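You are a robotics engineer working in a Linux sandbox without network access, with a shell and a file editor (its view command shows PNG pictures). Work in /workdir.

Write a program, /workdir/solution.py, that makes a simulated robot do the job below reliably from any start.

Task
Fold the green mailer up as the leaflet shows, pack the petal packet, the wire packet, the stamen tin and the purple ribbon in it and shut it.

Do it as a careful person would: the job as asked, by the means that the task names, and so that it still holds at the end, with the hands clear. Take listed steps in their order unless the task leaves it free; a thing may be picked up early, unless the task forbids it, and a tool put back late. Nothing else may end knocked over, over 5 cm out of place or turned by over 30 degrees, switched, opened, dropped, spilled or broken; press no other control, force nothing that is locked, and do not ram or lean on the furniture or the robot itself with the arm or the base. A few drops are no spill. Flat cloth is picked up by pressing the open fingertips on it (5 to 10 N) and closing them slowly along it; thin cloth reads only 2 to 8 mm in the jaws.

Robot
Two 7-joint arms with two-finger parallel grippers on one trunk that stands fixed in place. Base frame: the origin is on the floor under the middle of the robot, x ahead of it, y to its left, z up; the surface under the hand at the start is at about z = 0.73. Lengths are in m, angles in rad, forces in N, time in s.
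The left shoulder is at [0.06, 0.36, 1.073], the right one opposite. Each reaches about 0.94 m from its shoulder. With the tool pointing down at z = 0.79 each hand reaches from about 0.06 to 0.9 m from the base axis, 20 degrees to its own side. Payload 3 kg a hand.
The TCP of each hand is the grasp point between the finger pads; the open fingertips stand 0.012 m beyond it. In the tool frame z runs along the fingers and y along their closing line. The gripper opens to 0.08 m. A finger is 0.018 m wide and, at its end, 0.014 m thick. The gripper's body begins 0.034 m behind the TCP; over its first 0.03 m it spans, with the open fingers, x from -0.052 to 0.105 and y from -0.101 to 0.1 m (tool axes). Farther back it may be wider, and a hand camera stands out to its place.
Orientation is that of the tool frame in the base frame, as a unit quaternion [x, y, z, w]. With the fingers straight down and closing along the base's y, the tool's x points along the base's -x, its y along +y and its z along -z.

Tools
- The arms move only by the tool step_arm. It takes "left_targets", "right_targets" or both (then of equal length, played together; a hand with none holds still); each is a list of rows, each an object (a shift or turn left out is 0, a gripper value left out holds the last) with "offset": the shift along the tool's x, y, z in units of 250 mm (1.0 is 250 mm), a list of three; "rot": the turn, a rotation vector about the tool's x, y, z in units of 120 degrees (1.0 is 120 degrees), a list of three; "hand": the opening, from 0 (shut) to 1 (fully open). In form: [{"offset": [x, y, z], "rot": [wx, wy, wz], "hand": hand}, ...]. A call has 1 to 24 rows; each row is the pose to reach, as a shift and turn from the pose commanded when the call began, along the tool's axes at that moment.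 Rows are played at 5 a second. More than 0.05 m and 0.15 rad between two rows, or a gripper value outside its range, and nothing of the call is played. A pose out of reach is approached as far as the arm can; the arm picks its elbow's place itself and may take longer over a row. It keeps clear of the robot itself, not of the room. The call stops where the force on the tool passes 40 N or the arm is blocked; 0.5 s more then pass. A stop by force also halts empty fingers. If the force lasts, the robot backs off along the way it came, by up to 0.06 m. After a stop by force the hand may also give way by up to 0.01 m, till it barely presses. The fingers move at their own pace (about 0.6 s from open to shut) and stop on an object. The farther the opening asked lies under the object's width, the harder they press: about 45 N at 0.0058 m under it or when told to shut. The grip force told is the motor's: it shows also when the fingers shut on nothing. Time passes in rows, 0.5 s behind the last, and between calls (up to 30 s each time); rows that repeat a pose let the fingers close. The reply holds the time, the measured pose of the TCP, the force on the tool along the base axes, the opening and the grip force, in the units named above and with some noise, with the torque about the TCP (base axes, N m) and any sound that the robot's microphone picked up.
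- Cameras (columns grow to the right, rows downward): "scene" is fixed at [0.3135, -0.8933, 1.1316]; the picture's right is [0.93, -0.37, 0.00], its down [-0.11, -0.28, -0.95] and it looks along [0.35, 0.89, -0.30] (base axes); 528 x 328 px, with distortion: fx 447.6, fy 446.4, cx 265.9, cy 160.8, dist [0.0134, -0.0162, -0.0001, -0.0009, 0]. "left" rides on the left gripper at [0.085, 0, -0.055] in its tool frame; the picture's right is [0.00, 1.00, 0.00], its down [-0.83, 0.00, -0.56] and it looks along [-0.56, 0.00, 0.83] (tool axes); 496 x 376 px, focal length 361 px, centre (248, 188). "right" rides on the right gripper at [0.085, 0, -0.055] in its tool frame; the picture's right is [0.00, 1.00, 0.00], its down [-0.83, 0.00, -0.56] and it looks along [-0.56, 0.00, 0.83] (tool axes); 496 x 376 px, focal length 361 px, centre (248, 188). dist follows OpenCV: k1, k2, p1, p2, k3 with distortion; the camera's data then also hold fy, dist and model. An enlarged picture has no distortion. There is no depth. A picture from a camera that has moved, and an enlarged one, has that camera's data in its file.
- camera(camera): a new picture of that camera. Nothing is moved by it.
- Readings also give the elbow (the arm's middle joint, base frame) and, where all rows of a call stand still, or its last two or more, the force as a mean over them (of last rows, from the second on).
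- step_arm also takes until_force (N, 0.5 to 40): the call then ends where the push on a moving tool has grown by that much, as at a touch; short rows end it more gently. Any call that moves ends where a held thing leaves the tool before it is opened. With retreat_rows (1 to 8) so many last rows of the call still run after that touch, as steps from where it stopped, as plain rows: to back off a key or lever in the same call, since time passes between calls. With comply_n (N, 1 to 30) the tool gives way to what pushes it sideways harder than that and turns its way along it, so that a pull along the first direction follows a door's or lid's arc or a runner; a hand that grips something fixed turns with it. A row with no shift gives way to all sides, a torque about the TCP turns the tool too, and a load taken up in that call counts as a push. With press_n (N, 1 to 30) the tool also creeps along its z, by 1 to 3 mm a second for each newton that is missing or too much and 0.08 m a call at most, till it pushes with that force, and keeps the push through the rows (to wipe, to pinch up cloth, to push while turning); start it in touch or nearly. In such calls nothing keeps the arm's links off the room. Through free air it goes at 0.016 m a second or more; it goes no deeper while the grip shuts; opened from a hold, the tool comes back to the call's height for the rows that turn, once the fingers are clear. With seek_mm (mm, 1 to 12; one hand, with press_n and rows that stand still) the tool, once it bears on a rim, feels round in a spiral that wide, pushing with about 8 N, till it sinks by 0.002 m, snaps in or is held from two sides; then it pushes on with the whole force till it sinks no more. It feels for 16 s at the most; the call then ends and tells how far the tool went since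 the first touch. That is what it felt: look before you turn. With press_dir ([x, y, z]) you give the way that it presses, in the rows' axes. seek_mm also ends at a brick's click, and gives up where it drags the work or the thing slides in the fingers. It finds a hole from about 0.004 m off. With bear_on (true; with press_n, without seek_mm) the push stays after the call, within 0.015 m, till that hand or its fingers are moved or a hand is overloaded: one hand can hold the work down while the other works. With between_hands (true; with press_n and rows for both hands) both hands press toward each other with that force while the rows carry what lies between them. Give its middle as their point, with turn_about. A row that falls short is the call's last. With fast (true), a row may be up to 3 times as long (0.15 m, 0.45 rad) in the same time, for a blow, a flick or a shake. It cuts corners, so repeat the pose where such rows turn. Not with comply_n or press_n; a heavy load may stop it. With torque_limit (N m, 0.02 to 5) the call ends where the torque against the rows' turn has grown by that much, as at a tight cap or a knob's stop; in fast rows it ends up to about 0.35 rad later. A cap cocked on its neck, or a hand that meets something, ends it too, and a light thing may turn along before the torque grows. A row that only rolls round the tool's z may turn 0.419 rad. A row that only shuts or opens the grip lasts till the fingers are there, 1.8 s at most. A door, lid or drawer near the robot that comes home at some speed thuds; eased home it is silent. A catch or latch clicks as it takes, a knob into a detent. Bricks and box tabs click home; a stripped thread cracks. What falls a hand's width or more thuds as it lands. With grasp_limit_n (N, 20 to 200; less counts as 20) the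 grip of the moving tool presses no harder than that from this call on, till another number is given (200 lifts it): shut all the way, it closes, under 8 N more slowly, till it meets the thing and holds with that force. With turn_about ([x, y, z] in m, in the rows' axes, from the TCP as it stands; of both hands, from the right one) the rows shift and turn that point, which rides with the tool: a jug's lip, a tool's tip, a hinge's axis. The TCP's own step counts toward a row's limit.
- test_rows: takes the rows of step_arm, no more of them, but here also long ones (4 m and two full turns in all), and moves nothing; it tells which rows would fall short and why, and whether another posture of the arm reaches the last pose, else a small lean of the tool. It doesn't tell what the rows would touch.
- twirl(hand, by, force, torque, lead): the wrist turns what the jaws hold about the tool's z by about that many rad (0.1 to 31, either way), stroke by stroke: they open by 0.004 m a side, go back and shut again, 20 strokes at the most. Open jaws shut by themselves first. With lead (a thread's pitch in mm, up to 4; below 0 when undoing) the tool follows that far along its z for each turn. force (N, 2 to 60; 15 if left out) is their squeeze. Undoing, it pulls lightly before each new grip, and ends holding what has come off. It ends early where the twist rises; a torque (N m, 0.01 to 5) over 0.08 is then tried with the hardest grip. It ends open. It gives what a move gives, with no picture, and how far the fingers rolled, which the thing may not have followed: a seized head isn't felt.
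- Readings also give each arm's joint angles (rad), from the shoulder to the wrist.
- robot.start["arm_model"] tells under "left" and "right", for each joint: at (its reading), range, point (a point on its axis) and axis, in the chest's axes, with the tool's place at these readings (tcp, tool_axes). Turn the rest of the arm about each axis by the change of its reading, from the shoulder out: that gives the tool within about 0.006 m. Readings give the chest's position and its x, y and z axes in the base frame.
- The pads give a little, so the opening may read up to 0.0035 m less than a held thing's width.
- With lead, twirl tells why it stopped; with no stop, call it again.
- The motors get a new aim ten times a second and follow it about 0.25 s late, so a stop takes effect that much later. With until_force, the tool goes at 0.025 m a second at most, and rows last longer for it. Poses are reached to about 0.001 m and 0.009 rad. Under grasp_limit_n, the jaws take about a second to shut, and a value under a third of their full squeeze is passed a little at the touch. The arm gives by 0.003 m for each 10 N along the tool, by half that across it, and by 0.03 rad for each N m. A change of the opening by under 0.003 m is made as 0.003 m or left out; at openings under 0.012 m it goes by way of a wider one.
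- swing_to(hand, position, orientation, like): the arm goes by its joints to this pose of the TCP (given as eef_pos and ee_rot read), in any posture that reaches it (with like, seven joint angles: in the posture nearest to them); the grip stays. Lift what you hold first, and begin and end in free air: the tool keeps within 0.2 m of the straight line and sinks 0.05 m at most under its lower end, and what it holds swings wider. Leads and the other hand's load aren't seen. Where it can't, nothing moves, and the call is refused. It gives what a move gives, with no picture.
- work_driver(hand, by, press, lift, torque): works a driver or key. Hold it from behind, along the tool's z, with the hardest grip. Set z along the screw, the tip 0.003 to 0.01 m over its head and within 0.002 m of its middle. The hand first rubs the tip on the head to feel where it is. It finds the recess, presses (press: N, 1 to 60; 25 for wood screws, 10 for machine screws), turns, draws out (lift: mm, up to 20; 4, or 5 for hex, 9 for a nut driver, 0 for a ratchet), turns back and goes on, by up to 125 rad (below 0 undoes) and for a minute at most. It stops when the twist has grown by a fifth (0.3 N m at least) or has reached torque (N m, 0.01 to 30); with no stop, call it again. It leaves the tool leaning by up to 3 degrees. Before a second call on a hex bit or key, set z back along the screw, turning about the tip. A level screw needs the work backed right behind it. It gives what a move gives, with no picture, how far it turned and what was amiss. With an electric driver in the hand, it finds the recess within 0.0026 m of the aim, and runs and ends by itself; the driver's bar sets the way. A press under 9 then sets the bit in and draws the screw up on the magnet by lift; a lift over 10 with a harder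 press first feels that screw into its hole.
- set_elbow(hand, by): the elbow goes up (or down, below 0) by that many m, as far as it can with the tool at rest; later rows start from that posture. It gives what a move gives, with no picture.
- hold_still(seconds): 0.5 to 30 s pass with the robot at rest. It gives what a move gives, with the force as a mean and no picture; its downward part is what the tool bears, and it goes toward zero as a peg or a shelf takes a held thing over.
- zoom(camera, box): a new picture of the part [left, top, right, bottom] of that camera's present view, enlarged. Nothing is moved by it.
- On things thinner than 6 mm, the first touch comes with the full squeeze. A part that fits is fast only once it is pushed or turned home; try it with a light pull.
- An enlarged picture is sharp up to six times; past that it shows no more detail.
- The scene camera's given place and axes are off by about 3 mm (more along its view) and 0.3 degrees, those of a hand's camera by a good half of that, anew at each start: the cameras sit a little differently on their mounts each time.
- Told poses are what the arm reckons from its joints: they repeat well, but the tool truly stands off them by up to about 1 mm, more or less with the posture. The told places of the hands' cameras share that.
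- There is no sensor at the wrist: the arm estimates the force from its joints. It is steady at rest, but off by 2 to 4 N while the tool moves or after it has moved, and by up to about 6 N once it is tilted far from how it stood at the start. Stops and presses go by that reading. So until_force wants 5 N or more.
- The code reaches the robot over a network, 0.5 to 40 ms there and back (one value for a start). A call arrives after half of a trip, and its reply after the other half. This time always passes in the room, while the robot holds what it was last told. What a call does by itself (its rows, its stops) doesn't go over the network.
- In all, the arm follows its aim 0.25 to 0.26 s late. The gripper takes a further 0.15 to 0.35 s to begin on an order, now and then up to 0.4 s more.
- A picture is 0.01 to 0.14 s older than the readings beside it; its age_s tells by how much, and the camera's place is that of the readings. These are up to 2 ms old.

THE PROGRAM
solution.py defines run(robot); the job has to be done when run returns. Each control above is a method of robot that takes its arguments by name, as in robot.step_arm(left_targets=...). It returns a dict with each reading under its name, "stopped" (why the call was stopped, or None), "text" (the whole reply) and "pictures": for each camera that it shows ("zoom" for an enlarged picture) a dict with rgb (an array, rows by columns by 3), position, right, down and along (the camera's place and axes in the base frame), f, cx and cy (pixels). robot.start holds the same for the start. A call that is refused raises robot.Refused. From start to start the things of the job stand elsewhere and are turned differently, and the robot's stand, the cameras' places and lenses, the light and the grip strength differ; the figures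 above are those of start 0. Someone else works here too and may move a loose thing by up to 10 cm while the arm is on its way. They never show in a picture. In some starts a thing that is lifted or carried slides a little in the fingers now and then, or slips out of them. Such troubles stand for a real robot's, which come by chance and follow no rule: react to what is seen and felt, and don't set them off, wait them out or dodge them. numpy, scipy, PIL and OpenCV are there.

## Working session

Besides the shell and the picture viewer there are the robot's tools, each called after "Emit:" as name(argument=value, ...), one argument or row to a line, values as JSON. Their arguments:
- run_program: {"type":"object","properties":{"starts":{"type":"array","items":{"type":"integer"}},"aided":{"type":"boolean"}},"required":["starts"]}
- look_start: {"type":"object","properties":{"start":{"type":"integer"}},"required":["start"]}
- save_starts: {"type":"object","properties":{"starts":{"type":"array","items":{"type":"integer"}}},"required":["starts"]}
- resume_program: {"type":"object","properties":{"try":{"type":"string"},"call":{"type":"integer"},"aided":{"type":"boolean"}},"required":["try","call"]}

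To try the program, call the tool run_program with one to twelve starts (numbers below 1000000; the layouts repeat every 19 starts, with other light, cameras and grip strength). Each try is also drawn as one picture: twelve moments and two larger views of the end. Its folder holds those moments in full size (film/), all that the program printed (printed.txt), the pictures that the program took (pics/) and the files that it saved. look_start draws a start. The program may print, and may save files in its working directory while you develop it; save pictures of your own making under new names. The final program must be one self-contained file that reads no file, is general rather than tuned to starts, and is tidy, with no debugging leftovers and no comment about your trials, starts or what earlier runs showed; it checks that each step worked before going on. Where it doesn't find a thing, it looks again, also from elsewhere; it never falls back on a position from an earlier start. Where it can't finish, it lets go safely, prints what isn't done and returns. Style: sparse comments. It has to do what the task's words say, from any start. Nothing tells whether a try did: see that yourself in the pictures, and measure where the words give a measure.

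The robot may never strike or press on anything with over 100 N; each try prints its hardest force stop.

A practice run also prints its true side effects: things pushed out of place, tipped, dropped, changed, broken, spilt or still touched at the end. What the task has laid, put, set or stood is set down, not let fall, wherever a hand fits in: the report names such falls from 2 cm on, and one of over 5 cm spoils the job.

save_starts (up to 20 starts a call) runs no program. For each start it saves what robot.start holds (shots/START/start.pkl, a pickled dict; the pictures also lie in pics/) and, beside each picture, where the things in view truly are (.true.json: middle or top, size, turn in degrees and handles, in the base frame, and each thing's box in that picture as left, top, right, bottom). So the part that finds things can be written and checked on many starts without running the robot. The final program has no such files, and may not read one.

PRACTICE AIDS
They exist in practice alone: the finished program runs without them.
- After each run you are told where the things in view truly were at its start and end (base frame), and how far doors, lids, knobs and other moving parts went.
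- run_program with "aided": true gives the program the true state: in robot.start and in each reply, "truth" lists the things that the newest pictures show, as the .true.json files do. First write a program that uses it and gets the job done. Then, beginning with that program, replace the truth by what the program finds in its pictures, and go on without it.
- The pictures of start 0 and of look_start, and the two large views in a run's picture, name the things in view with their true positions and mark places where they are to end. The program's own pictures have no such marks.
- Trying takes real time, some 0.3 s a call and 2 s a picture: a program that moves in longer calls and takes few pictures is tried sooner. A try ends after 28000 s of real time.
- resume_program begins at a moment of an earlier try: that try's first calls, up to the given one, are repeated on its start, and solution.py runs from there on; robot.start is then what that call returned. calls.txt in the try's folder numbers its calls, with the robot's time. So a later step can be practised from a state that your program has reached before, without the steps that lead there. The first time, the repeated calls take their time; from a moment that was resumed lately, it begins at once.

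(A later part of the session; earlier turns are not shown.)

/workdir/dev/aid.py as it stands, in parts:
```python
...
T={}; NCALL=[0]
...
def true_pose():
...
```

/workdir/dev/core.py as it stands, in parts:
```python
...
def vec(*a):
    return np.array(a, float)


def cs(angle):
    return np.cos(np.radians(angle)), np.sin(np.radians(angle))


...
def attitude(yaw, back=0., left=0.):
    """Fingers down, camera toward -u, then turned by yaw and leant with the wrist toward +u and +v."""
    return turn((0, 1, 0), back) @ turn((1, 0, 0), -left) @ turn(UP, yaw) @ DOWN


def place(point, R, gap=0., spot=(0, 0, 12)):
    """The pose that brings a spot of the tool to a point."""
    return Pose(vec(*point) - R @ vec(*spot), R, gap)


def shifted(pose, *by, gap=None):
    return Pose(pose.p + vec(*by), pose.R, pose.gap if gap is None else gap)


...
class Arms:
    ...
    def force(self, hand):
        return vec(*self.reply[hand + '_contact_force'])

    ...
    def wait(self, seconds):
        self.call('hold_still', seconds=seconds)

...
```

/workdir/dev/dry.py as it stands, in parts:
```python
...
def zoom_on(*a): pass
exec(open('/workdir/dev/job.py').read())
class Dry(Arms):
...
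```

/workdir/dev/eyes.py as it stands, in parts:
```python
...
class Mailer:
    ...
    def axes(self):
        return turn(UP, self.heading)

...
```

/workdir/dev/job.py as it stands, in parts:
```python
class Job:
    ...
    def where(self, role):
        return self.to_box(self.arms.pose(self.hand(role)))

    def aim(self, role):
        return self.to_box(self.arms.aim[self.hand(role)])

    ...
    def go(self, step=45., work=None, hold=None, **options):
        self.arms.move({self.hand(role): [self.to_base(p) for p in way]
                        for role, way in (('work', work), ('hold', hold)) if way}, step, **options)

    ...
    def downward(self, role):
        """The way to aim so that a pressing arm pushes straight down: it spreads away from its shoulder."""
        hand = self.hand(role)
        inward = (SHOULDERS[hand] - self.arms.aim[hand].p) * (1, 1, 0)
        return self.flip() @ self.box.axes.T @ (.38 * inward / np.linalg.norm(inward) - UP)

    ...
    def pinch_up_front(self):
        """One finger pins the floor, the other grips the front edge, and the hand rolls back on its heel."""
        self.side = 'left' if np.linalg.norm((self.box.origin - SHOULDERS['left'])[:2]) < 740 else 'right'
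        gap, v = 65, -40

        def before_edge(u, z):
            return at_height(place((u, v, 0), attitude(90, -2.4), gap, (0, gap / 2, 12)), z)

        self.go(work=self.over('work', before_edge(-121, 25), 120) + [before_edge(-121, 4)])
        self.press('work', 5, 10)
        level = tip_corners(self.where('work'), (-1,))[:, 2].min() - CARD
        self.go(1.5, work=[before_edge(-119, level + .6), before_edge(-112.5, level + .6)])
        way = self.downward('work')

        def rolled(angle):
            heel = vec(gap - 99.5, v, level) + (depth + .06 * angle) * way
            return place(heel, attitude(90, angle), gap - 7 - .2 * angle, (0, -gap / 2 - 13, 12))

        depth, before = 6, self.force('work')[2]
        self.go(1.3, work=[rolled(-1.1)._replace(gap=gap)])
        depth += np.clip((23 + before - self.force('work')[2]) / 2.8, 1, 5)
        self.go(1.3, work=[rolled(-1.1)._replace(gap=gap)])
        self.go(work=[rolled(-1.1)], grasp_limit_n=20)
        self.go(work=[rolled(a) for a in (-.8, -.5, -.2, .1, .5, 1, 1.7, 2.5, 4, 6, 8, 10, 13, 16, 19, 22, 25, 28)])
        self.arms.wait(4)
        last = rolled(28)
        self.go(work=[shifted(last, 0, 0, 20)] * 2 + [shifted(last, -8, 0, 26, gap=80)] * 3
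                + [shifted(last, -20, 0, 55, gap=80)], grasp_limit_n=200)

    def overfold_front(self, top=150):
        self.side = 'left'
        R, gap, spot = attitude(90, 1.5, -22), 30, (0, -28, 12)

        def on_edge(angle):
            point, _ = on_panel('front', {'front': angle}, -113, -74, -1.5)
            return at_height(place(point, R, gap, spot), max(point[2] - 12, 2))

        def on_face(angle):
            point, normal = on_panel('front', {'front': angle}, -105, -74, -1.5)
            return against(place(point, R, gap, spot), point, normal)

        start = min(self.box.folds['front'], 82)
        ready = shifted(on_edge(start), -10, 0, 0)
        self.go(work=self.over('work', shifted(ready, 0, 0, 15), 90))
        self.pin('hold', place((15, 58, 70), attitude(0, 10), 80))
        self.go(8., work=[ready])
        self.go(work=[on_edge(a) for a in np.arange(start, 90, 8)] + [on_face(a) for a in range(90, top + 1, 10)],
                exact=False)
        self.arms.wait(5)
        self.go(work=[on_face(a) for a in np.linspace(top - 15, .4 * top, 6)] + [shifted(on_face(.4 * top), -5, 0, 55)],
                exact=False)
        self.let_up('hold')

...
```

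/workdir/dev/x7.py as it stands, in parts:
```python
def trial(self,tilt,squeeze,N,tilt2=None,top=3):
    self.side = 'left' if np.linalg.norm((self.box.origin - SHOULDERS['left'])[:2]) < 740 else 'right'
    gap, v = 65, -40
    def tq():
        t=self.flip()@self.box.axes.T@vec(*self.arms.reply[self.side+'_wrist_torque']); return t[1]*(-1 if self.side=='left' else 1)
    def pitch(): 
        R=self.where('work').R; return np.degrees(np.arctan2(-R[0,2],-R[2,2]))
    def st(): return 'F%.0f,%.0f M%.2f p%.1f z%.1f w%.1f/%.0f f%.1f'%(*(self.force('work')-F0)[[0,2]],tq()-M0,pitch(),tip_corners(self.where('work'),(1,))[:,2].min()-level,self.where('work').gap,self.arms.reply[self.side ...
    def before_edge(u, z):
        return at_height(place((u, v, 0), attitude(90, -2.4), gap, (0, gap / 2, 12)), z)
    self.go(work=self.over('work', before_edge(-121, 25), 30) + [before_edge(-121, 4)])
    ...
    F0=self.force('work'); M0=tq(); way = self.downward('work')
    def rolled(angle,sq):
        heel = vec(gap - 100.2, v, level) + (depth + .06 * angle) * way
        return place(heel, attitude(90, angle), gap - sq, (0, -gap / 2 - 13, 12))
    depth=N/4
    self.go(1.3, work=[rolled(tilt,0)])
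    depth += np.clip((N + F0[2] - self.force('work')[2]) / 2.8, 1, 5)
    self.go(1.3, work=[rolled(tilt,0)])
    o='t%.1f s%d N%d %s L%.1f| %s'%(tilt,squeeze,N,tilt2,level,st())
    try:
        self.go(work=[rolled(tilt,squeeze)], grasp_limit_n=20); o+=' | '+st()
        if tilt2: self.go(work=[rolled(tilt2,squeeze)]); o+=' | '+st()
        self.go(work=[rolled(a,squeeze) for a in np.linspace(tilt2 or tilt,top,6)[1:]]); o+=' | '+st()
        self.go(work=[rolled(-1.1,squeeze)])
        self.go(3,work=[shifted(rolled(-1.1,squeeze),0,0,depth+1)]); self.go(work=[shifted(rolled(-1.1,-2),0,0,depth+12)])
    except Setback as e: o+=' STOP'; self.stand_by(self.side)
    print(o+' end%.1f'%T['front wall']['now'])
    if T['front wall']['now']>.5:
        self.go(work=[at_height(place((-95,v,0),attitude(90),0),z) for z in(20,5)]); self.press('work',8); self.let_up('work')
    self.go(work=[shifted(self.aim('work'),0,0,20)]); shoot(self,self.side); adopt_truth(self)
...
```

Emit:
run_program(
  starts=[3,13],
  aided=true,
)

```text
start 3: the program ran to its end; ended at 150 s after 132 calls; force stops 3, the hardest at 40 N; side effects: parcel front is still touched; picture: runs/069_start3/film.png
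truly, at the start (base frame, m): green mailer middle [0.59, -0.29, 0.731], turned -105.0 degrees; petal packet middle [0.742, 0.116, 0.745], turned -96.0 degrees; green mailer inside top [0.594, -0.291, 0.733], turned -105.0 degrees; wire packet middle [0.657, 0.125, 0.744], turned -96.0 degrees; stamen tin middle [0.755, 0.256, 0.745], turned 174.0 degrees; purple ribbon middle [0.671, 0.264, 0.745], turned -6.0 degrees; green mailer front wall middle [0.507, -0.268, 0.731], turned to 0.0 degrees (shut 90.0, open 0.0); green mailer left outer wall middle [0.621, -0.169, 0.731], turned to -0.0 degrees (shut 90.0, open 0.0); green mailer left front ear middle [0.538, -0.155, 0.731], turned to -0.0 degrees (shut 90.0, open 0.0); green mailer back wall middle [0.673, -0.311, 0.731], turned to -0.0 degrees (shut 90.0, open 0.0); green mailer left wall top middle [0.63, -0.137, 0.731], turned to 0.0 degrees (shut 90.0, open 0.0); green mailer left back ear middle [0.701, -0.198, 0.731], turned to 0.0 degrees (shut 90.0, open 0.0); green mailer right outer wall middle [0.558, -0.411, 0.731], turned to -0.0 degrees (shut 90.0, open 0.0); green mailer right front ear middle [0.479, -0.382, 0.731], turned to -0.0 degrees (shut 90.0, open 0.0); green mailer left inner wall middle [0.638, -0.107, 0.731], turned to 0.0 degrees (shut 90.0, open 0.0); green mailer right back ear middle [0.642, -0.425, 0.731], turned to 0.0 degrees (shut 90.0, open 0.0)
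truly, at the end (base frame, m): green mailer middle [0.61, -0.295, 0.732], turned -104.0 degrees; petal packet middle [0.742, 0.116, 0.745], turned -96.0 degrees; green mailer inside top [0.614, -0.296, 0.733], turned -104.0 degrees; wire packet middle [0.657, 0.125, 0.744], turned -96.0 degrees; stamen tin middle [0.755, 0.256, 0.745], turned 174.0 degrees; purple ribbon middle [0.671, 0.264, 0.745], turned -6.0 degrees; green mailer front wall middle [0.528, -0.275, 0.732], turned to -0.0 degrees (shut 90.0, open 0.0); green mailer right front ear middle [0.501, -0.389, 0.732], turned to 0.1 degrees (shut 90.0, open 0.0); green mailer right outer wall middle [0.581, -0.417, 0.732], turned to 0.2 degrees (shut 90.0, open 0.0); green mailer left front ear middle [0.556, -0.161, 0.732], turned to 0.0 degrees (shut 90.0, open 0.0); green mailer right wall top middle [0.573, -0.448, 0.732], turned to -0.1 degrees (shut 90.0, open 0.0); green mailer right inner wall middle [0.566, -0.479, 0.732], turned to -0.0 degrees (shut 90.0, open 0.0); green mailer back wall middle [0.694, -0.316, 0.731], turned to 0.0 degrees (shut 90.0, open 0.0); green mailer left outer wall middle [0.64, -0.174, 0.732], turned to 0.1 degrees (shut 90.0, open 0.0); green mailer right back ear middle [0.664, -0.429, 0.732], turned to 0.2 degrees (shut 90.0, open 0.0); green mailer left wall top middle [0.648, -0.142, 0.732], turned to -0.0 degrees (shut 90.0, open 0.0)
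truly, parts that move: green mailer front wall turns from 90 (shut) to 0 (open) degrees: 0 at the start, -0.1 to 4.1 on the way, -0 at the end; green mailer left outer wall turns from 90 (shut) to 0 (open) degrees: -0 at the start, -0 to 0.3 on the way, 0.1 at the end; green mailer left front ear turns from 90 (shut) to 0 (open) degrees: -0 at the start, -0 to -0 on the way, 0 at the end; green mailer back wall turns from 90 (shut) to 0 (open) degrees: -0 at the start, -0 to -0 on the way, 0 at the end; green mailer left wall top turns from 90 (shut) to 0 (open) degrees: 0 at the start, 0 to 0 on the way, -0 at the end; green mailer left back ear turns from 90 (shut) to 0 (open) degrees: 0 at the start, 0 to 0 on the way, 0 at the end; green mailer right outer wall turns from 90 (shut) to 0 (open) degrees: -0 at the start, -0 to 0.7 on the way, 0.2 at the end; green mailer right front ear turns from 90 (shut) to 0 (open) degrees: -0 at the start, -0 to 0.1 on the way, 0.1 at the end
t-1.1 s7 N23 None L-0.4| F-2,23 M-0.02 p-1.8 z0.1 w65.0/0 f0.1 | F-6,23 M-0.09 p-1.9 z0.1 w61.1/13 f0.1 | F-4,19 M-0.75 p1.6 z4.2 w59.0/5 f3.7 end0.7
t-2.0 s7 N23 None L-0.5| F-2,24 M0.43 p-1.9 z0.2 w65.1/0 f0.0 | F-6,26 M0.30 p-2.0 z0.1 w60.5/10 f0.2 | F-9,22 M-0.73 p1.6 z4.4 w60.2/9 f3.9 STOP end0.9
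t-3.0 s7 N23 None L-0.4| F-1,25 M0.78 p-1.9 z-0.1 w65.3/0 f0.0 | F-5,27 M0.82 p-2.1 z-0.0 w59.8/6 f0.1 | F-5,21 M-0.62 p1.7 z4.7 w59.5/4 f4.0 STOP end1.0
t-2.0 s4 N23 None L-0.2| F0,25 M0.40 p-1.9 z-0.1 w64.8/0 f0.0 | F-2,26 M0.17 p-2.0 z-0.2 w62.2/7 f0.0 | F-4,22 M-0.77 p1.4 z4.2 w62.1/5 f3.6 end0.7
t-3.0 s4 N23 None L-0.6| F-1,28 M0.78 p-2.0 z0.2 w65.3/0 f0.0 | F-3,29 M0.80 p-2.1 z0.3 w62.1/4 f0.2 | F-6,23 M-0.60 p1.2 z4.4 w61.8/2 f3.6 end0.5
t-1.1 s4 N23 -3 L-0.6| F-3,25 M-0.00 p-2.0 z0.3 w64.3/0 f0.2 | F-5,25 M-0.20 p-1.8 z0.3 w63.8/12 f0.2 | F-3,29 M0.67 p-2.1 z0.1 w62.1/3 f0.2 | F-5,21 M-0.83 p1.2 z4.3 w61.9/3 f3.5 end0.7
t-2.0 s4 N14 None L-0.4| F-2,21 M0.29 p-2.0 z0.0 w64.6/1 f0.0 | F-5,21 M0.20 p-2.0 z0.2 w62.1/6 f0.2 | F-5,18 M-0.63 p1.6 z4.7 w61.8/6 f4.1 end0.7
[129] SETBACK a hand was stopped: stopped in row 2 (right hand): the force on the tool passed its limit at 40 N (the reading t=150 R[0,1,0] off(6.1,0.4,0.1)

start 13: the program ran to its end; ended at 170 s after 141 calls; force stops 5, the hardest at 40 N; side effects: none; picture: runs/069_start13/film.png
truly, at the start (base frame, m): green mailer middle [0.42, -0.12, 0.731], turned -90.0 degrees; petal packet middle [0.396, 0.345, 0.745], turned 83.0 degrees; green mailer inside top [0.424, -0.12, 0.733], turned -90.0 degrees; wire packet middle [0.481, 0.335, 0.744], turned 83.0 degrees; stamen tin middle [0.38, 0.206, 0.745], turned -7.0 degrees; purple ribbon middle [0.464, 0.196, 0.745], turned 173.0 degrees; parts board middle [0.429, 0.281, 0.733], turned -7.0 degrees; green mailer left inner wall middle [0.421, 0.069, 0.731], turned to 0.0 degrees (shut 90.0, open 0.0); green mailer left outer wall middle [0.42, 0.005, 0.731], turned to -0.0 degrees (shut 90.0, open 0.0); green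 mailer left front ear middle [0.336, -0.003, 0.731], turned to -0.0 degrees (shut 90.0, open 0.0); green mailer front wall middle [0.335, -0.12, 0.731], turned to 0.0 degrees (shut 90.0, open 0.0); green mailer left wall top middle [0.421, 0.037, 0.731], turned to 0.0 degrees (shut 90.0, open 0.0); green mailer left back ear middle [0.505, -0.003, 0.731], turned to 0.0 degrees (shut 90.0, open 0.0); green mailer back wall middle [0.505, -0.121, 0.731], turned to -0.0 degrees (shut 90.0, open 0.0); green mailer right outer wall middle [0.419, -0.245, 0.731], turned to -0.0 degrees (shut 90.0, open 0.0); green mailer right front ear middle [0.335, -0.237, 0.731], turned to -0.0 degrees (shut 90.0, open 0.0)
truly, at the end (base frame, m): green mailer middle [0.446, -0.117, 0.732], turned -91.0 degrees; petal packet middle [0.396, 0.345, 0.745], turned 83.0 degrees; green mailer inside top [0.45, -0.117, 0.733], turned -91.0 degrees; wire packet middle [0.481, 0.335, 0.744], turned 83.0 degrees; purple ribbon middle [0.464, 0.196, 0.745], turned 173.0 degrees; green mailer front wall middle [0.361, -0.116, 0.732], turned to 0.0 degrees (shut 90.0, open 0.0); green mailer left front ear middle [0.364, 0.001, 0.732], turned to 0.3 degrees (shut 90.0, open 0.0); green mailer left outer wall middle [0.448, 0.008, 0.732], turned to 0.2 degrees (shut 90.0, open 0.0); green mailer left wall top middle [0.449, 0.04, 0.732], turned to 0.0 degrees (shut 90.0, open 0.0); green mailer right front ear middle [0.361, -0.233, 0.732], turned to 0.0 degrees (shut 90.0, open 0.0); green mailer left inner wall middle [0.449, 0.072, 0.732], turned to 0.0 degrees (shut 90.0, open 0.0); green mailer back wall middle [0.532, -0.119, 0.732], turned to -0.0 degrees (shut 90.0, open 0.0); green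 mailer right outer wall middle [0.445, -0.242, 0.732], turned to 0.2 degrees (shut 90.0, open 0.0); green mailer left back ear middle [0.532, -0.001, 0.732], turned to 0.1 degrees (shut 90.0, open 0.0); green mailer right wall top middle [0.444, -0.275, 0.732], turned to -0.0 degrees (shut 90.0, open 0.0); green mailer right back ear middle [0.529, -0.236, 0.732], turned to 0.2 degrees (shut 90.0, open 0.0)
truly, parts that move: green mailer left inner wall turns from 90 (shut) to 0 (open) degrees: 0 at the start, 0 to 0 on the way, 0 at the end; green mailer left outer wall turns from 90 (shut) to 0 (open) degrees: -0 at the start, -0 to 0.2 on the way, 0.2 at the end; green mailer left front ear turns from 90 (shut) to 0 (open) degrees: -0 at the start, -0 to 0.3 on the way, 0.3 at the end; green mailer front wall turns from 90 (shut) to 0 (open) degrees: 0 at the start, 0 to 4.9 on the way, 0 at the end; green mailer left wall top turns from 90 (shut) to 0 (open) degrees: 0 at the start, 0 to 0 on the way, 0 at the end; green mailer left back ear turns from 90 (shut) to 0 (open) degrees: 0 at the start, 0 to 0.1 on the way, 0.1 at the end; green mailer back wall turns from 90 (shut) to 0 (open) degrees: -0 at the start, -0.1 to -0 on the way, -0 at the end; green mailer right outer wall turns from 90 (shut) to 0 (open) degrees: -0 at the start, -0 to 0.2 on the way, 0.2 at the end
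t-1.1 s7 N23 None L0.1| F-1,22 M-0.30 p-1.9 z0.1 w64.0/0 f0.1 | F-2,22 M-0.27 p-1.9 z0.1 w61.6/14 f0.1 | F-4,19 M-0.57 p1.5 z4.4 w61.4/13 f3.9 end1.2
t-2.0 s7 N23 None L0.3| F-3,23 M0.20 p-2.0 z-0.2 w65.2/0 f0.0 | F-7,24 M0.21 p-2.1 z0.0 w60.4/9 f0.1 STOP end0.5
t-3.0 s7 N23 None L0.1| F-1,23 M0.54 p-1.9 z0.2 w65.0/1 f0.5 | F-4,23 M0.57 p-2.3 z-0.2 w60.4/8 f0.7 | F-5,17 M-0.51 p1.8 z4.8 w59.8/6 f4.9 STOP end0.7
t-2.0 s4 N23 None L0.0| F-3,22 M0.21 p-1.9 z0.3 w65.4/0 f0.0 | F-4,23 M0.24 p-2.0 z0.2 w63.6/9 f0.0 | F-4,19 M-0.67 p1.9 z5.0 w63.2/8 f4.3 STOP end1.1
t-3.0 s4 N23 None L0.0| F-1,24 M0.79 p-2.1 z0.3 w64.8/0 f0.0 | F-4,25 M0.73 p-2.1 z0.1 w62.0/4 f0.2 | F-5,18 M-0.63 p1.4 z4.4 w61.8/3 f3.8 end0.6
t-1.1 s4 N23 -3 L0.2| F-2,22 M-0.42 p-1.8 z0.1 w65.2/0 f0.1 | F-2,21 M-0.35 p-1.9 z0.1 w64.0/12 f0.1 | F-5,27 M0.60 p-2.2 z-0.3 w61.6/2 f0.1 | F-5,18 M-0.61 p1.4 z4.2 w61.2/1 f3.5 end0.2
t-2.0 s4 N14 None L0.2| F-3,18 M0.20 p-2.0 z-0.1 w64.4/1 f0.1 | F-3,19 M0.12 p-1.9 z-0.0 w63.4/9 f0.1 | F-4,13 M-0.65 p1.6 z4.8 w63.2/7 f4.1 STOP end0.5
t-3.0 s7 N14 None L0.1| F-1,20 M0.49 p-2.1 z-0.1 w64.6/1 f0.4 | F-6,21 M0.50 p-2.2 z0.2 w60.4/9 f0.7 STOP end0.8
```

```bash
cd /workdir; python3 - <<'EOF'
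p='/workdir/dev/x7.py'; s=open(p).read()
s=s.replace("def trial(self,tilt,squeeze,N,tilt2=None,top=3):","def trial(self,tilt,squeeze,N,n,more=0,top=10):")
a=s.index("    def st():"); b=s.index("    def before_edge")
s=s[:a]+"""    def st(): 
        f=T['front wall']['now']; return 'F%.0f,%.0f w%.1f/%.0f f%.1f slip%.1f u%.1f'%(*(self.force('work')-F0)[[0,2]],self.where('work').gap,self.arms.reply[self.side+'_finger_force'],f,(self.where('work').p+self.where('work').R@vec(0,self.where('work').gap/2,12))[2]-level-58*cs(f)[1],(self.box.axes.T[:2,:2]@(true_pose()[0]-self.box.origin[:2]))[0])
"""+s[b:]
a=s.index("    o='t%.1f"); b=s.index("    except Setback")
s=s[:a]+"""    o='t%.1f s%d+%d N%d n%d'%(tilt,squeeze,more,N,n)
    try:
        self.go(work=[rolled(tilt,squeeze)], grasp_limit_n=20); o+=' | '+st()
        self.go(work=[rolled(tilt+(top-tilt)*t,squeeze+more*t) for t in np.arange(1,n+1)/n]); o+=' | '+st()
        self.arms.wait(1); o+=' | '+st()
        self.go(work=[rolled(a,squeeze+more) for a in(5,0)])
        self.go(work=[rolled(0,-2)]); self.go(work=[shifted(rolled(-1.1,-2),0,0,depth+12)])
"""+s[b:]
s=s[:s.index('CASES=[')]+"CASES=[(-2,7,22,12),(-2,7,22,3),(-2,7,22,6,4),(-2,4,22,3),(-2,10,22,3),(-2,4,16,3,4),(-1.1,7,22,3)]\n"
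open(p,'w').write(s)
EOF
dev/b s1 dev/x7.py
```

```text
(no output)
```

Emit:
run_program(
  starts=[3,13],
  aided=true,
)

```text
start 3: the program ran to its end; ended at 146 s after 112 calls; force stops 4, the hardest at 40 N; side effects: none; picture: runs/070_start3/film.png
truly, at the start (base frame, m): green mailer middle [0.59, -0.29, 0.731], turned -105.0 degrees; petal packet middle [0.742, 0.116, 0.745], turned -96.0 degrees; green mailer inside top [0.594, -0.291, 0.733], turned -105.0 degrees; wire packet middle [0.657, 0.125, 0.744], turned -96.0 degrees; stamen tin middle [0.755, 0.256, 0.745], turned 174.0 degrees; purple ribbon middle [0.671, 0.264, 0.745], turned -6.0 degrees; green mailer front wall middle [0.507, -0.268, 0.731], turned to 0.0 degrees (shut 90.0, open 0.0); green mailer left outer wall middle [0.621, -0.169, 0.731], turned to -0.0 degrees (shut 90.0, open 0.0); green mailer left front ear middle [0.538, -0.155, 0.731], turned to -0.0 degrees (shut 90.0, open 0.0); green mailer back wall middle [0.673, -0.311, 0.731], turned to -0.0 degrees (shut 90.0, open 0.0); green mailer left wall top middle [0.63, -0.137, 0.731], turned to 0.0 degrees (shut 90.0, open 0.0); green mailer left back ear middle [0.701, -0.198, 0.731], turned to 0.0 degrees (shut 90.0, open 0.0); green mailer right outer wall middle [0.558, -0.411, 0.731], turned to -0.0 degrees (shut 90.0, open 0.0); green mailer right front ear middle [0.479, -0.382, 0.731], turned to -0.0 degrees (shut 90.0, open 0.0); green mailer left inner wall middle [0.638, -0.107, 0.731], turned to 0.0 degrees (shut 90.0, open 0.0); green mailer right back ear middle [0.642, -0.425, 0.731], turned to 0.0 degrees (shut 90.0, open 0.0)
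truly, at the end (base frame, m): green mailer middle [0.625, -0.298, 0.732], turned -103.0 degrees; petal packet middle [0.742, 0.116, 0.745], turned -96.0 degrees; green mailer inside top [0.629, -0.298, 0.733], turned -103.0 degrees; wire packet middle [0.657, 0.125, 0.744], turned -96.0 degrees; stamen tin middle [0.755, 0.256, 0.745], turned 174.0 degrees; purple ribbon middle [0.671, 0.264, 0.745], turned -6.0 degrees; green mailer left inner wall middle [0.668, -0.113, 0.732], turned to -0.0 degrees (shut 90.0, open 0.0); green mailer left wall top middle [0.661, -0.144, 0.732], turned to -0.1 degrees (shut 90.0, open 0.0); green mailer right inner wall middle [0.582, -0.482, 0.732], turned to -0.1 degrees (shut 90.0, open 0.0); green mailer left front ear middle [0.569, -0.164, 0.732], turned to 0.3 degrees (shut 90.0, open 0.0); green mailer left outer wall middle [0.653, -0.176, 0.732], turned to 0.2 degrees (shut 90.0, open 0.0); green mailer right wall top middle [0.589, -0.451, 0.732], turned to -0.1 degrees (shut 90.0, open 0.0); green mailer right outer wall middle [0.596, -0.419, 0.732], turned to 0.4 degrees (shut 90.0, open 0.0); green mailer right back ear middle [0.68, -0.431, 0.732], turned to 0.3 degrees (shut 90.0, open 0.0); green mailer left back ear middle [0.733, -0.202, 0.732], turned to 0.3 degrees (shut 90.0, open 0.0); green mailer right lid wing middle [0.766, -0.439, 0.732], turned to 0.1 degrees (shut 90.0, open 0.0)
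truly, parts that move: green mailer front wall turns from 90 (shut) to 0 (open) degrees: 0 at the start, 0 to 12 on the way, 0.1 at the end; green mailer left outer wall turns from 90 (shut) to 0 (open) degrees: -0 at the start, -0 to 0.3 on the way, 0.2 at the end; green mailer left front ear turns from 90 (shut) to 0 (open) degrees: -0 at the start, -0 to 0.3 on the way, 0.3 at the end; green mailer back wall turns from 90 (shut) to 0 (open) degrees: -0 at the start, -0 to -0 on the way, -0 at the end; green mailer left wall top turns from 90 (shut) to 0 (open) degrees: 0 at the start, -0.1 to 0 on the way, -0.1 at the end; green mailer left back ear turns from 90 (shut) to 0 (open) degrees: 0 at the start, 0 to 0.3 on the way, 0.3 at the end; green mailer right outer wall turns from 90 (shut) to 0 (open) degrees: -0 at the start, -0 to 0.8 on the way, 0.4 at the end; green mailer right front ear turns from 90 (shut) to 0 (open) degrees: -0 at the start, -0 to 0.9 on the way, 0.9 at the end
t-2.0 s7+0 N22 n12 | F-7,25 w60.6/9 f0.1 slip0.5 u1.2 | F-2,13 w58.1/0 f0.0 slip12.0 u3.4 | F-2,13 w57.9/0 f0.0 slip11.9 u3.4 STOP end0.0
t-2.0 s7+0 N22 n3 | F-4,25 w60.2/7 f0.2 slip0.2 u2.2 | F-6,17 w59.5/5 f11.3 slip0.2 u2.7 | F-5,17 w59.5/5 f11.4 slip0.0 u2.7 end0.4
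t-2.0 s7+4 N22 n6 | F-5,26 w60.6/11 f0.4 slip0.2 u1.6 | F-5,17 w56.5/6 f10.8 slip0.9 u4.2 | F-5,17 w56.5/6 f10.8 slip0.9 u4.2 STOP end0.2
t-2.0 s4+0 N22 n3 | F-5,22 w62.6/7 f0.1 slip0.5 u-0.0 | F-5,16 w62.1/4 f11.8 slip0.8 u0.6 | F-5,16 w62.1/4 f11.7 slip0.9 u0.7 end0.3
t-2.0 s10+0 N22 n3 | F-6,21 w57.8/12 f0.2 slip-0.0 u0.8 | F-2,15 w56.2/5 f11.3 slip0.1 u3.0 | F-2,15 w56.2/5 f11.3 slip0.1 u3.3 STOP end0.0
t-2.0 s4+4 N16 n3 | F-2,19 w61.6/4 f0.2 slip0.1 u4.2 | F-3,11 w60.2/12 f12.0 slip0.1 u4.4 | F-3,10 w60.2/12 f11.9 slip0.2 u4.4 STOP end0.1
t-1.1 s7+0 N22 n3 | F-4,20 w60.5/11 f0.0 slip0.5 u2.4 | F-6,17 w59.8/8 f11.3 slip0.7 u2.6 | F-6,17 w59.8/8 f11.3 slip0.7 u2.7 STOP end0.1

start 13: the program ran to its end; ended at 150 s after 111 calls; force stops 6, the hardest at 40 N; side effects: none; picture: runs/070_start13/film.png
truly, at the start (base frame, m): green mailer middle [0.42, -0.12, 0.731], turned -90.0 degrees; petal packet middle [0.396, 0.345, 0.745], turned 83.0 degrees; green mailer inside top [0.424, -0.12, 0.733], turned -90.0 degrees; wire packet middle [0.481, 0.335, 0.744], turned 83.0 degrees; stamen tin middle [0.38, 0.206, 0.745], turned -7.0 degrees; purple ribbon middle [0.464, 0.196, 0.745], turned 173.0 degrees; parts board middle [0.429, 0.281, 0.733], turned -7.0 degrees; green mailer left inner wall middle [0.421, 0.069, 0.731], turned to 0.0 degrees (shut 90.0, open 0.0); green mailer left outer wall middle [0.42, 0.005, 0.731], turned to -0.0 degrees (shut 90.0, open 0.0); green mailer left front ear middle [0.336, -0.003, 0.731], turned to -0.0 degrees (shut 90.0, open 0.0); green mailer front wall middle [0.335, -0.12, 0.731], turned to 0.0 degrees (shut 90.0, open 0.0); green mailer left wall top middle [0.421, 0.037, 0.731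], turned to 0.0 degrees (shut 90.0, open 0.0); green mailer left back ear middle [0.505, -0.003, 0.731], turned to 0.0 degrees (shut 90.0, open 0.0); green mailer back wall middle [0.505, -0.121, 0.731], turned to -0.0 degrees (shut 90.0, open 0.0); green mailer right outer wall middle [0.419, -0.245, 0.731], turned to -0.0 degrees (shut 90.0, open 0.0); green mailer right front ear middle [0.335, -0.237, 0.731], turned to -0.0 degrees (shut 90.0, open 0.0)
truly, at the end (base frame, m): green mailer middle [0.465, -0.121, 0.732], turned -91.0 degrees; green mailer inside top [0.469, -0.121, 0.733], turned -91.0 degrees; wire packet middle [0.481, 0.335, 0.744], turned 83.0 degrees; purple ribbon middle [0.464, 0.196, 0.745], turned 173.0 degrees; green mailer front wall middle [0.38, -0.12, 0.732], turned to -0.0 degrees (shut 90.0, open 0.0); green mailer left front ear middle [0.383, -0.003, 0.732], turned to 0.1 degrees (shut 90.0, open 0.0); green mailer left outer wall middle [0.468, 0.004, 0.732], turned to 0.2 degrees (shut 90.0, open 0.0); green mailer left wall top middle [0.468, 0.036, 0.732], turned to -0.1 degrees (shut 90.0, open 0.0); green mailer right front ear middle [0.379, -0.237, 0.732], turned to 0.0 degrees (shut 90.0, open 0.0); green mailer left inner wall middle [0.469, 0.068, 0.732], turned to -0.0 degrees (shut 90.0, open 0.0); green mailer back wall middle [0.551, -0.123, 0.732], turned to 0.0 degrees (shut 90.0, open 0.0); green mailer right outer wall middle [0.463, -0.246, 0.732], turned to 0.1 degrees (shut 90.0, open 0.0); green mailer left back ear middle [0.552, -0.006, 0.732], turned to 0.5 degrees (shut 90.0, open 0.0); green mailer right wall top middle [0.463, -0.279, 0.732], turned to -0.0 degrees (shut 90.0, open 0.0); green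 mailer right back ear middle [0.547, -0.24, 0.732], turned to 0.3 degrees (shut 90.0, open 0.0); green mailer right inner wall middle [0.462, -0.31, 0.732], turned to -0.0 degrees (shut 90.0, open 0.0)
truly, parts that move: green mailer left inner wall turns from 90 (shut) to 0 (open) degrees: 0 at the start, -0.1 to 0 on the way, -0 at the end; green mailer left outer wall turns from 90 (shut) to 0 (open) degrees: -0 at the start, -0 to 0.5 on the way, 0.2 at the end; green mailer left front ear turns from 90 (shut) to 0 (open) degrees: -0 at the start, -0 to 0.1 on the way, 0.1 at the end; green mailer front wall turns from 90 (shut) to 0 (open) degrees: 0 at the start, 0 to 11.7 on the way, -0 at the end; green mailer left wall top turns from 90 (shut) to 0 (open) degrees: 0 at the start, -0.1 to 0 on the way, -0.1 at the end; green mailer left back ear turns from 90 (shut) to 0 (open) degrees: 0 at the start, 0 to 0.5 on the way, 0.5 at the end; green mailer back wall turns from 90 (shut) to 0 (open) degrees: -0 at the start, -0 to 0.1 on the way, 0 at the end; green mailer right outer wall turns from 90 (shut) to 0 (open) degrees: -0 at the start, -0 to 0.2 on the way, 0.1 at the end
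t-2.0 s7+0 N22 n12 | F-3,22 w60.8/11 f0.1 slip0.4 u1.5 | F-4,15 w59.6/6 f11.7 slip0.7 u2.6 | F-4,15 w59.6/6 f11.7 slip0.7 u2.7 end0.6
t-2.0 s7+0 N22 n3 | F-8,25 w60.0/11 f0.3 slip0.5 u1.5 | F-3,14 w58.8/5 f11.6 slip0.7 u3.2 | F-3,15 w58.8/5 f11.5 slip0.7 u3.2 STOP end0.1
t-2.0 s7+4 N22 n6 | F-3,22 w61.0/11 f0.1 slip0.4 u2.1 STOP end0.1
t-2.0 s4+0 N22 n3 | F-4,22 w63.2/9 f0.0 slip0.2 u1.7 | F-3,16 w62.0/5 f11.4 slip0.2 u2.0 | F-3,16 w62.0/5 f11.2 slip0.4 u2.0 STOP end0.0
t-2.0 s10+0 N22 n3 | F-7,23 w56.8/10 f0.3 slip0.3 u0.9 STOP end0.5
t-2.0 s4+4 N16 n3 | F-3,19 w62.2/6 f0.3 slip0.1 u1.4 STOP end0.2
t-1.1 s7+0 N22 n3 | F-4,23 w62.2/14 f0.2 slip0.4 u1.1 | F-4,20 w61.6/11 f11.7 slip0.4 u1.6 | F-4,20 w61.6/11 f11.6 slip0.5 u1.6 STOP end0.7
```

```bash
cd /workdir
python3 - <<'EOF'
p='/workdir/dev/job.py'; s=open(p).read()
a=s.index("        self.go(1.5, work=[before_edge(-119"); b=s.index("    def overfold_front")
s=s[:a]+'''        self.go(1.5, work=[before_edge(-119, level + .6), before_edge(-112.8, level + .6)])
        way, depth, before = self.downward('work'), 6, self.force('work')[2]

        def rolled(angle, squeeze):
            heel = vec(gap - 99.8, v, level) + (depth + np.interp(angle, (-1.1, 7, 29), (0, 1.3, 2.5))) * way
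            return place(heel, attitude(90, angle), gap - squeeze, (0, -gap / 2 - 13, 12))

        self.go(1.3, work=[rolled(-1.1, 0)])
        depth += np.clip((22 + before - self.force('work')[2]) / 2.8, 0, 5)
        self.go(1.3, work=[rolled(-1.1, 0)])
        self.go(work=[rolled(-1.1, 7)], grasp_limit_n=20)
        self.go(work=[rolled(a, 7 if a < 11 else 11) for a in (3, 7, 11, 15, 20, 25, 29)])
        self.arms.wait(4)
        last = rolled(29, 11)
        self.go(work=[shifted(last, 0, 0, z) for z in (3, 6, 9, 12, 18)] + [shifted(last, -8, 0, 26, gap=80)] * 4
                + [shifted(last, -20, 0, 55, gap=80)])
        self.go(work=[self.aim('work')], grasp_limit_n=200)

'''+s[b:]
open(p,'w').write(s)
EOF
cat > /tmp/x.py <<'EOF'
def res(j): print(open('log.txt').read().count('pinch_up_front t=')//8,'tries',j.box.folds['front'])
EOF
dev/b "snap,pinch,res" /tmp/x.py
```

```text
(no output)
```

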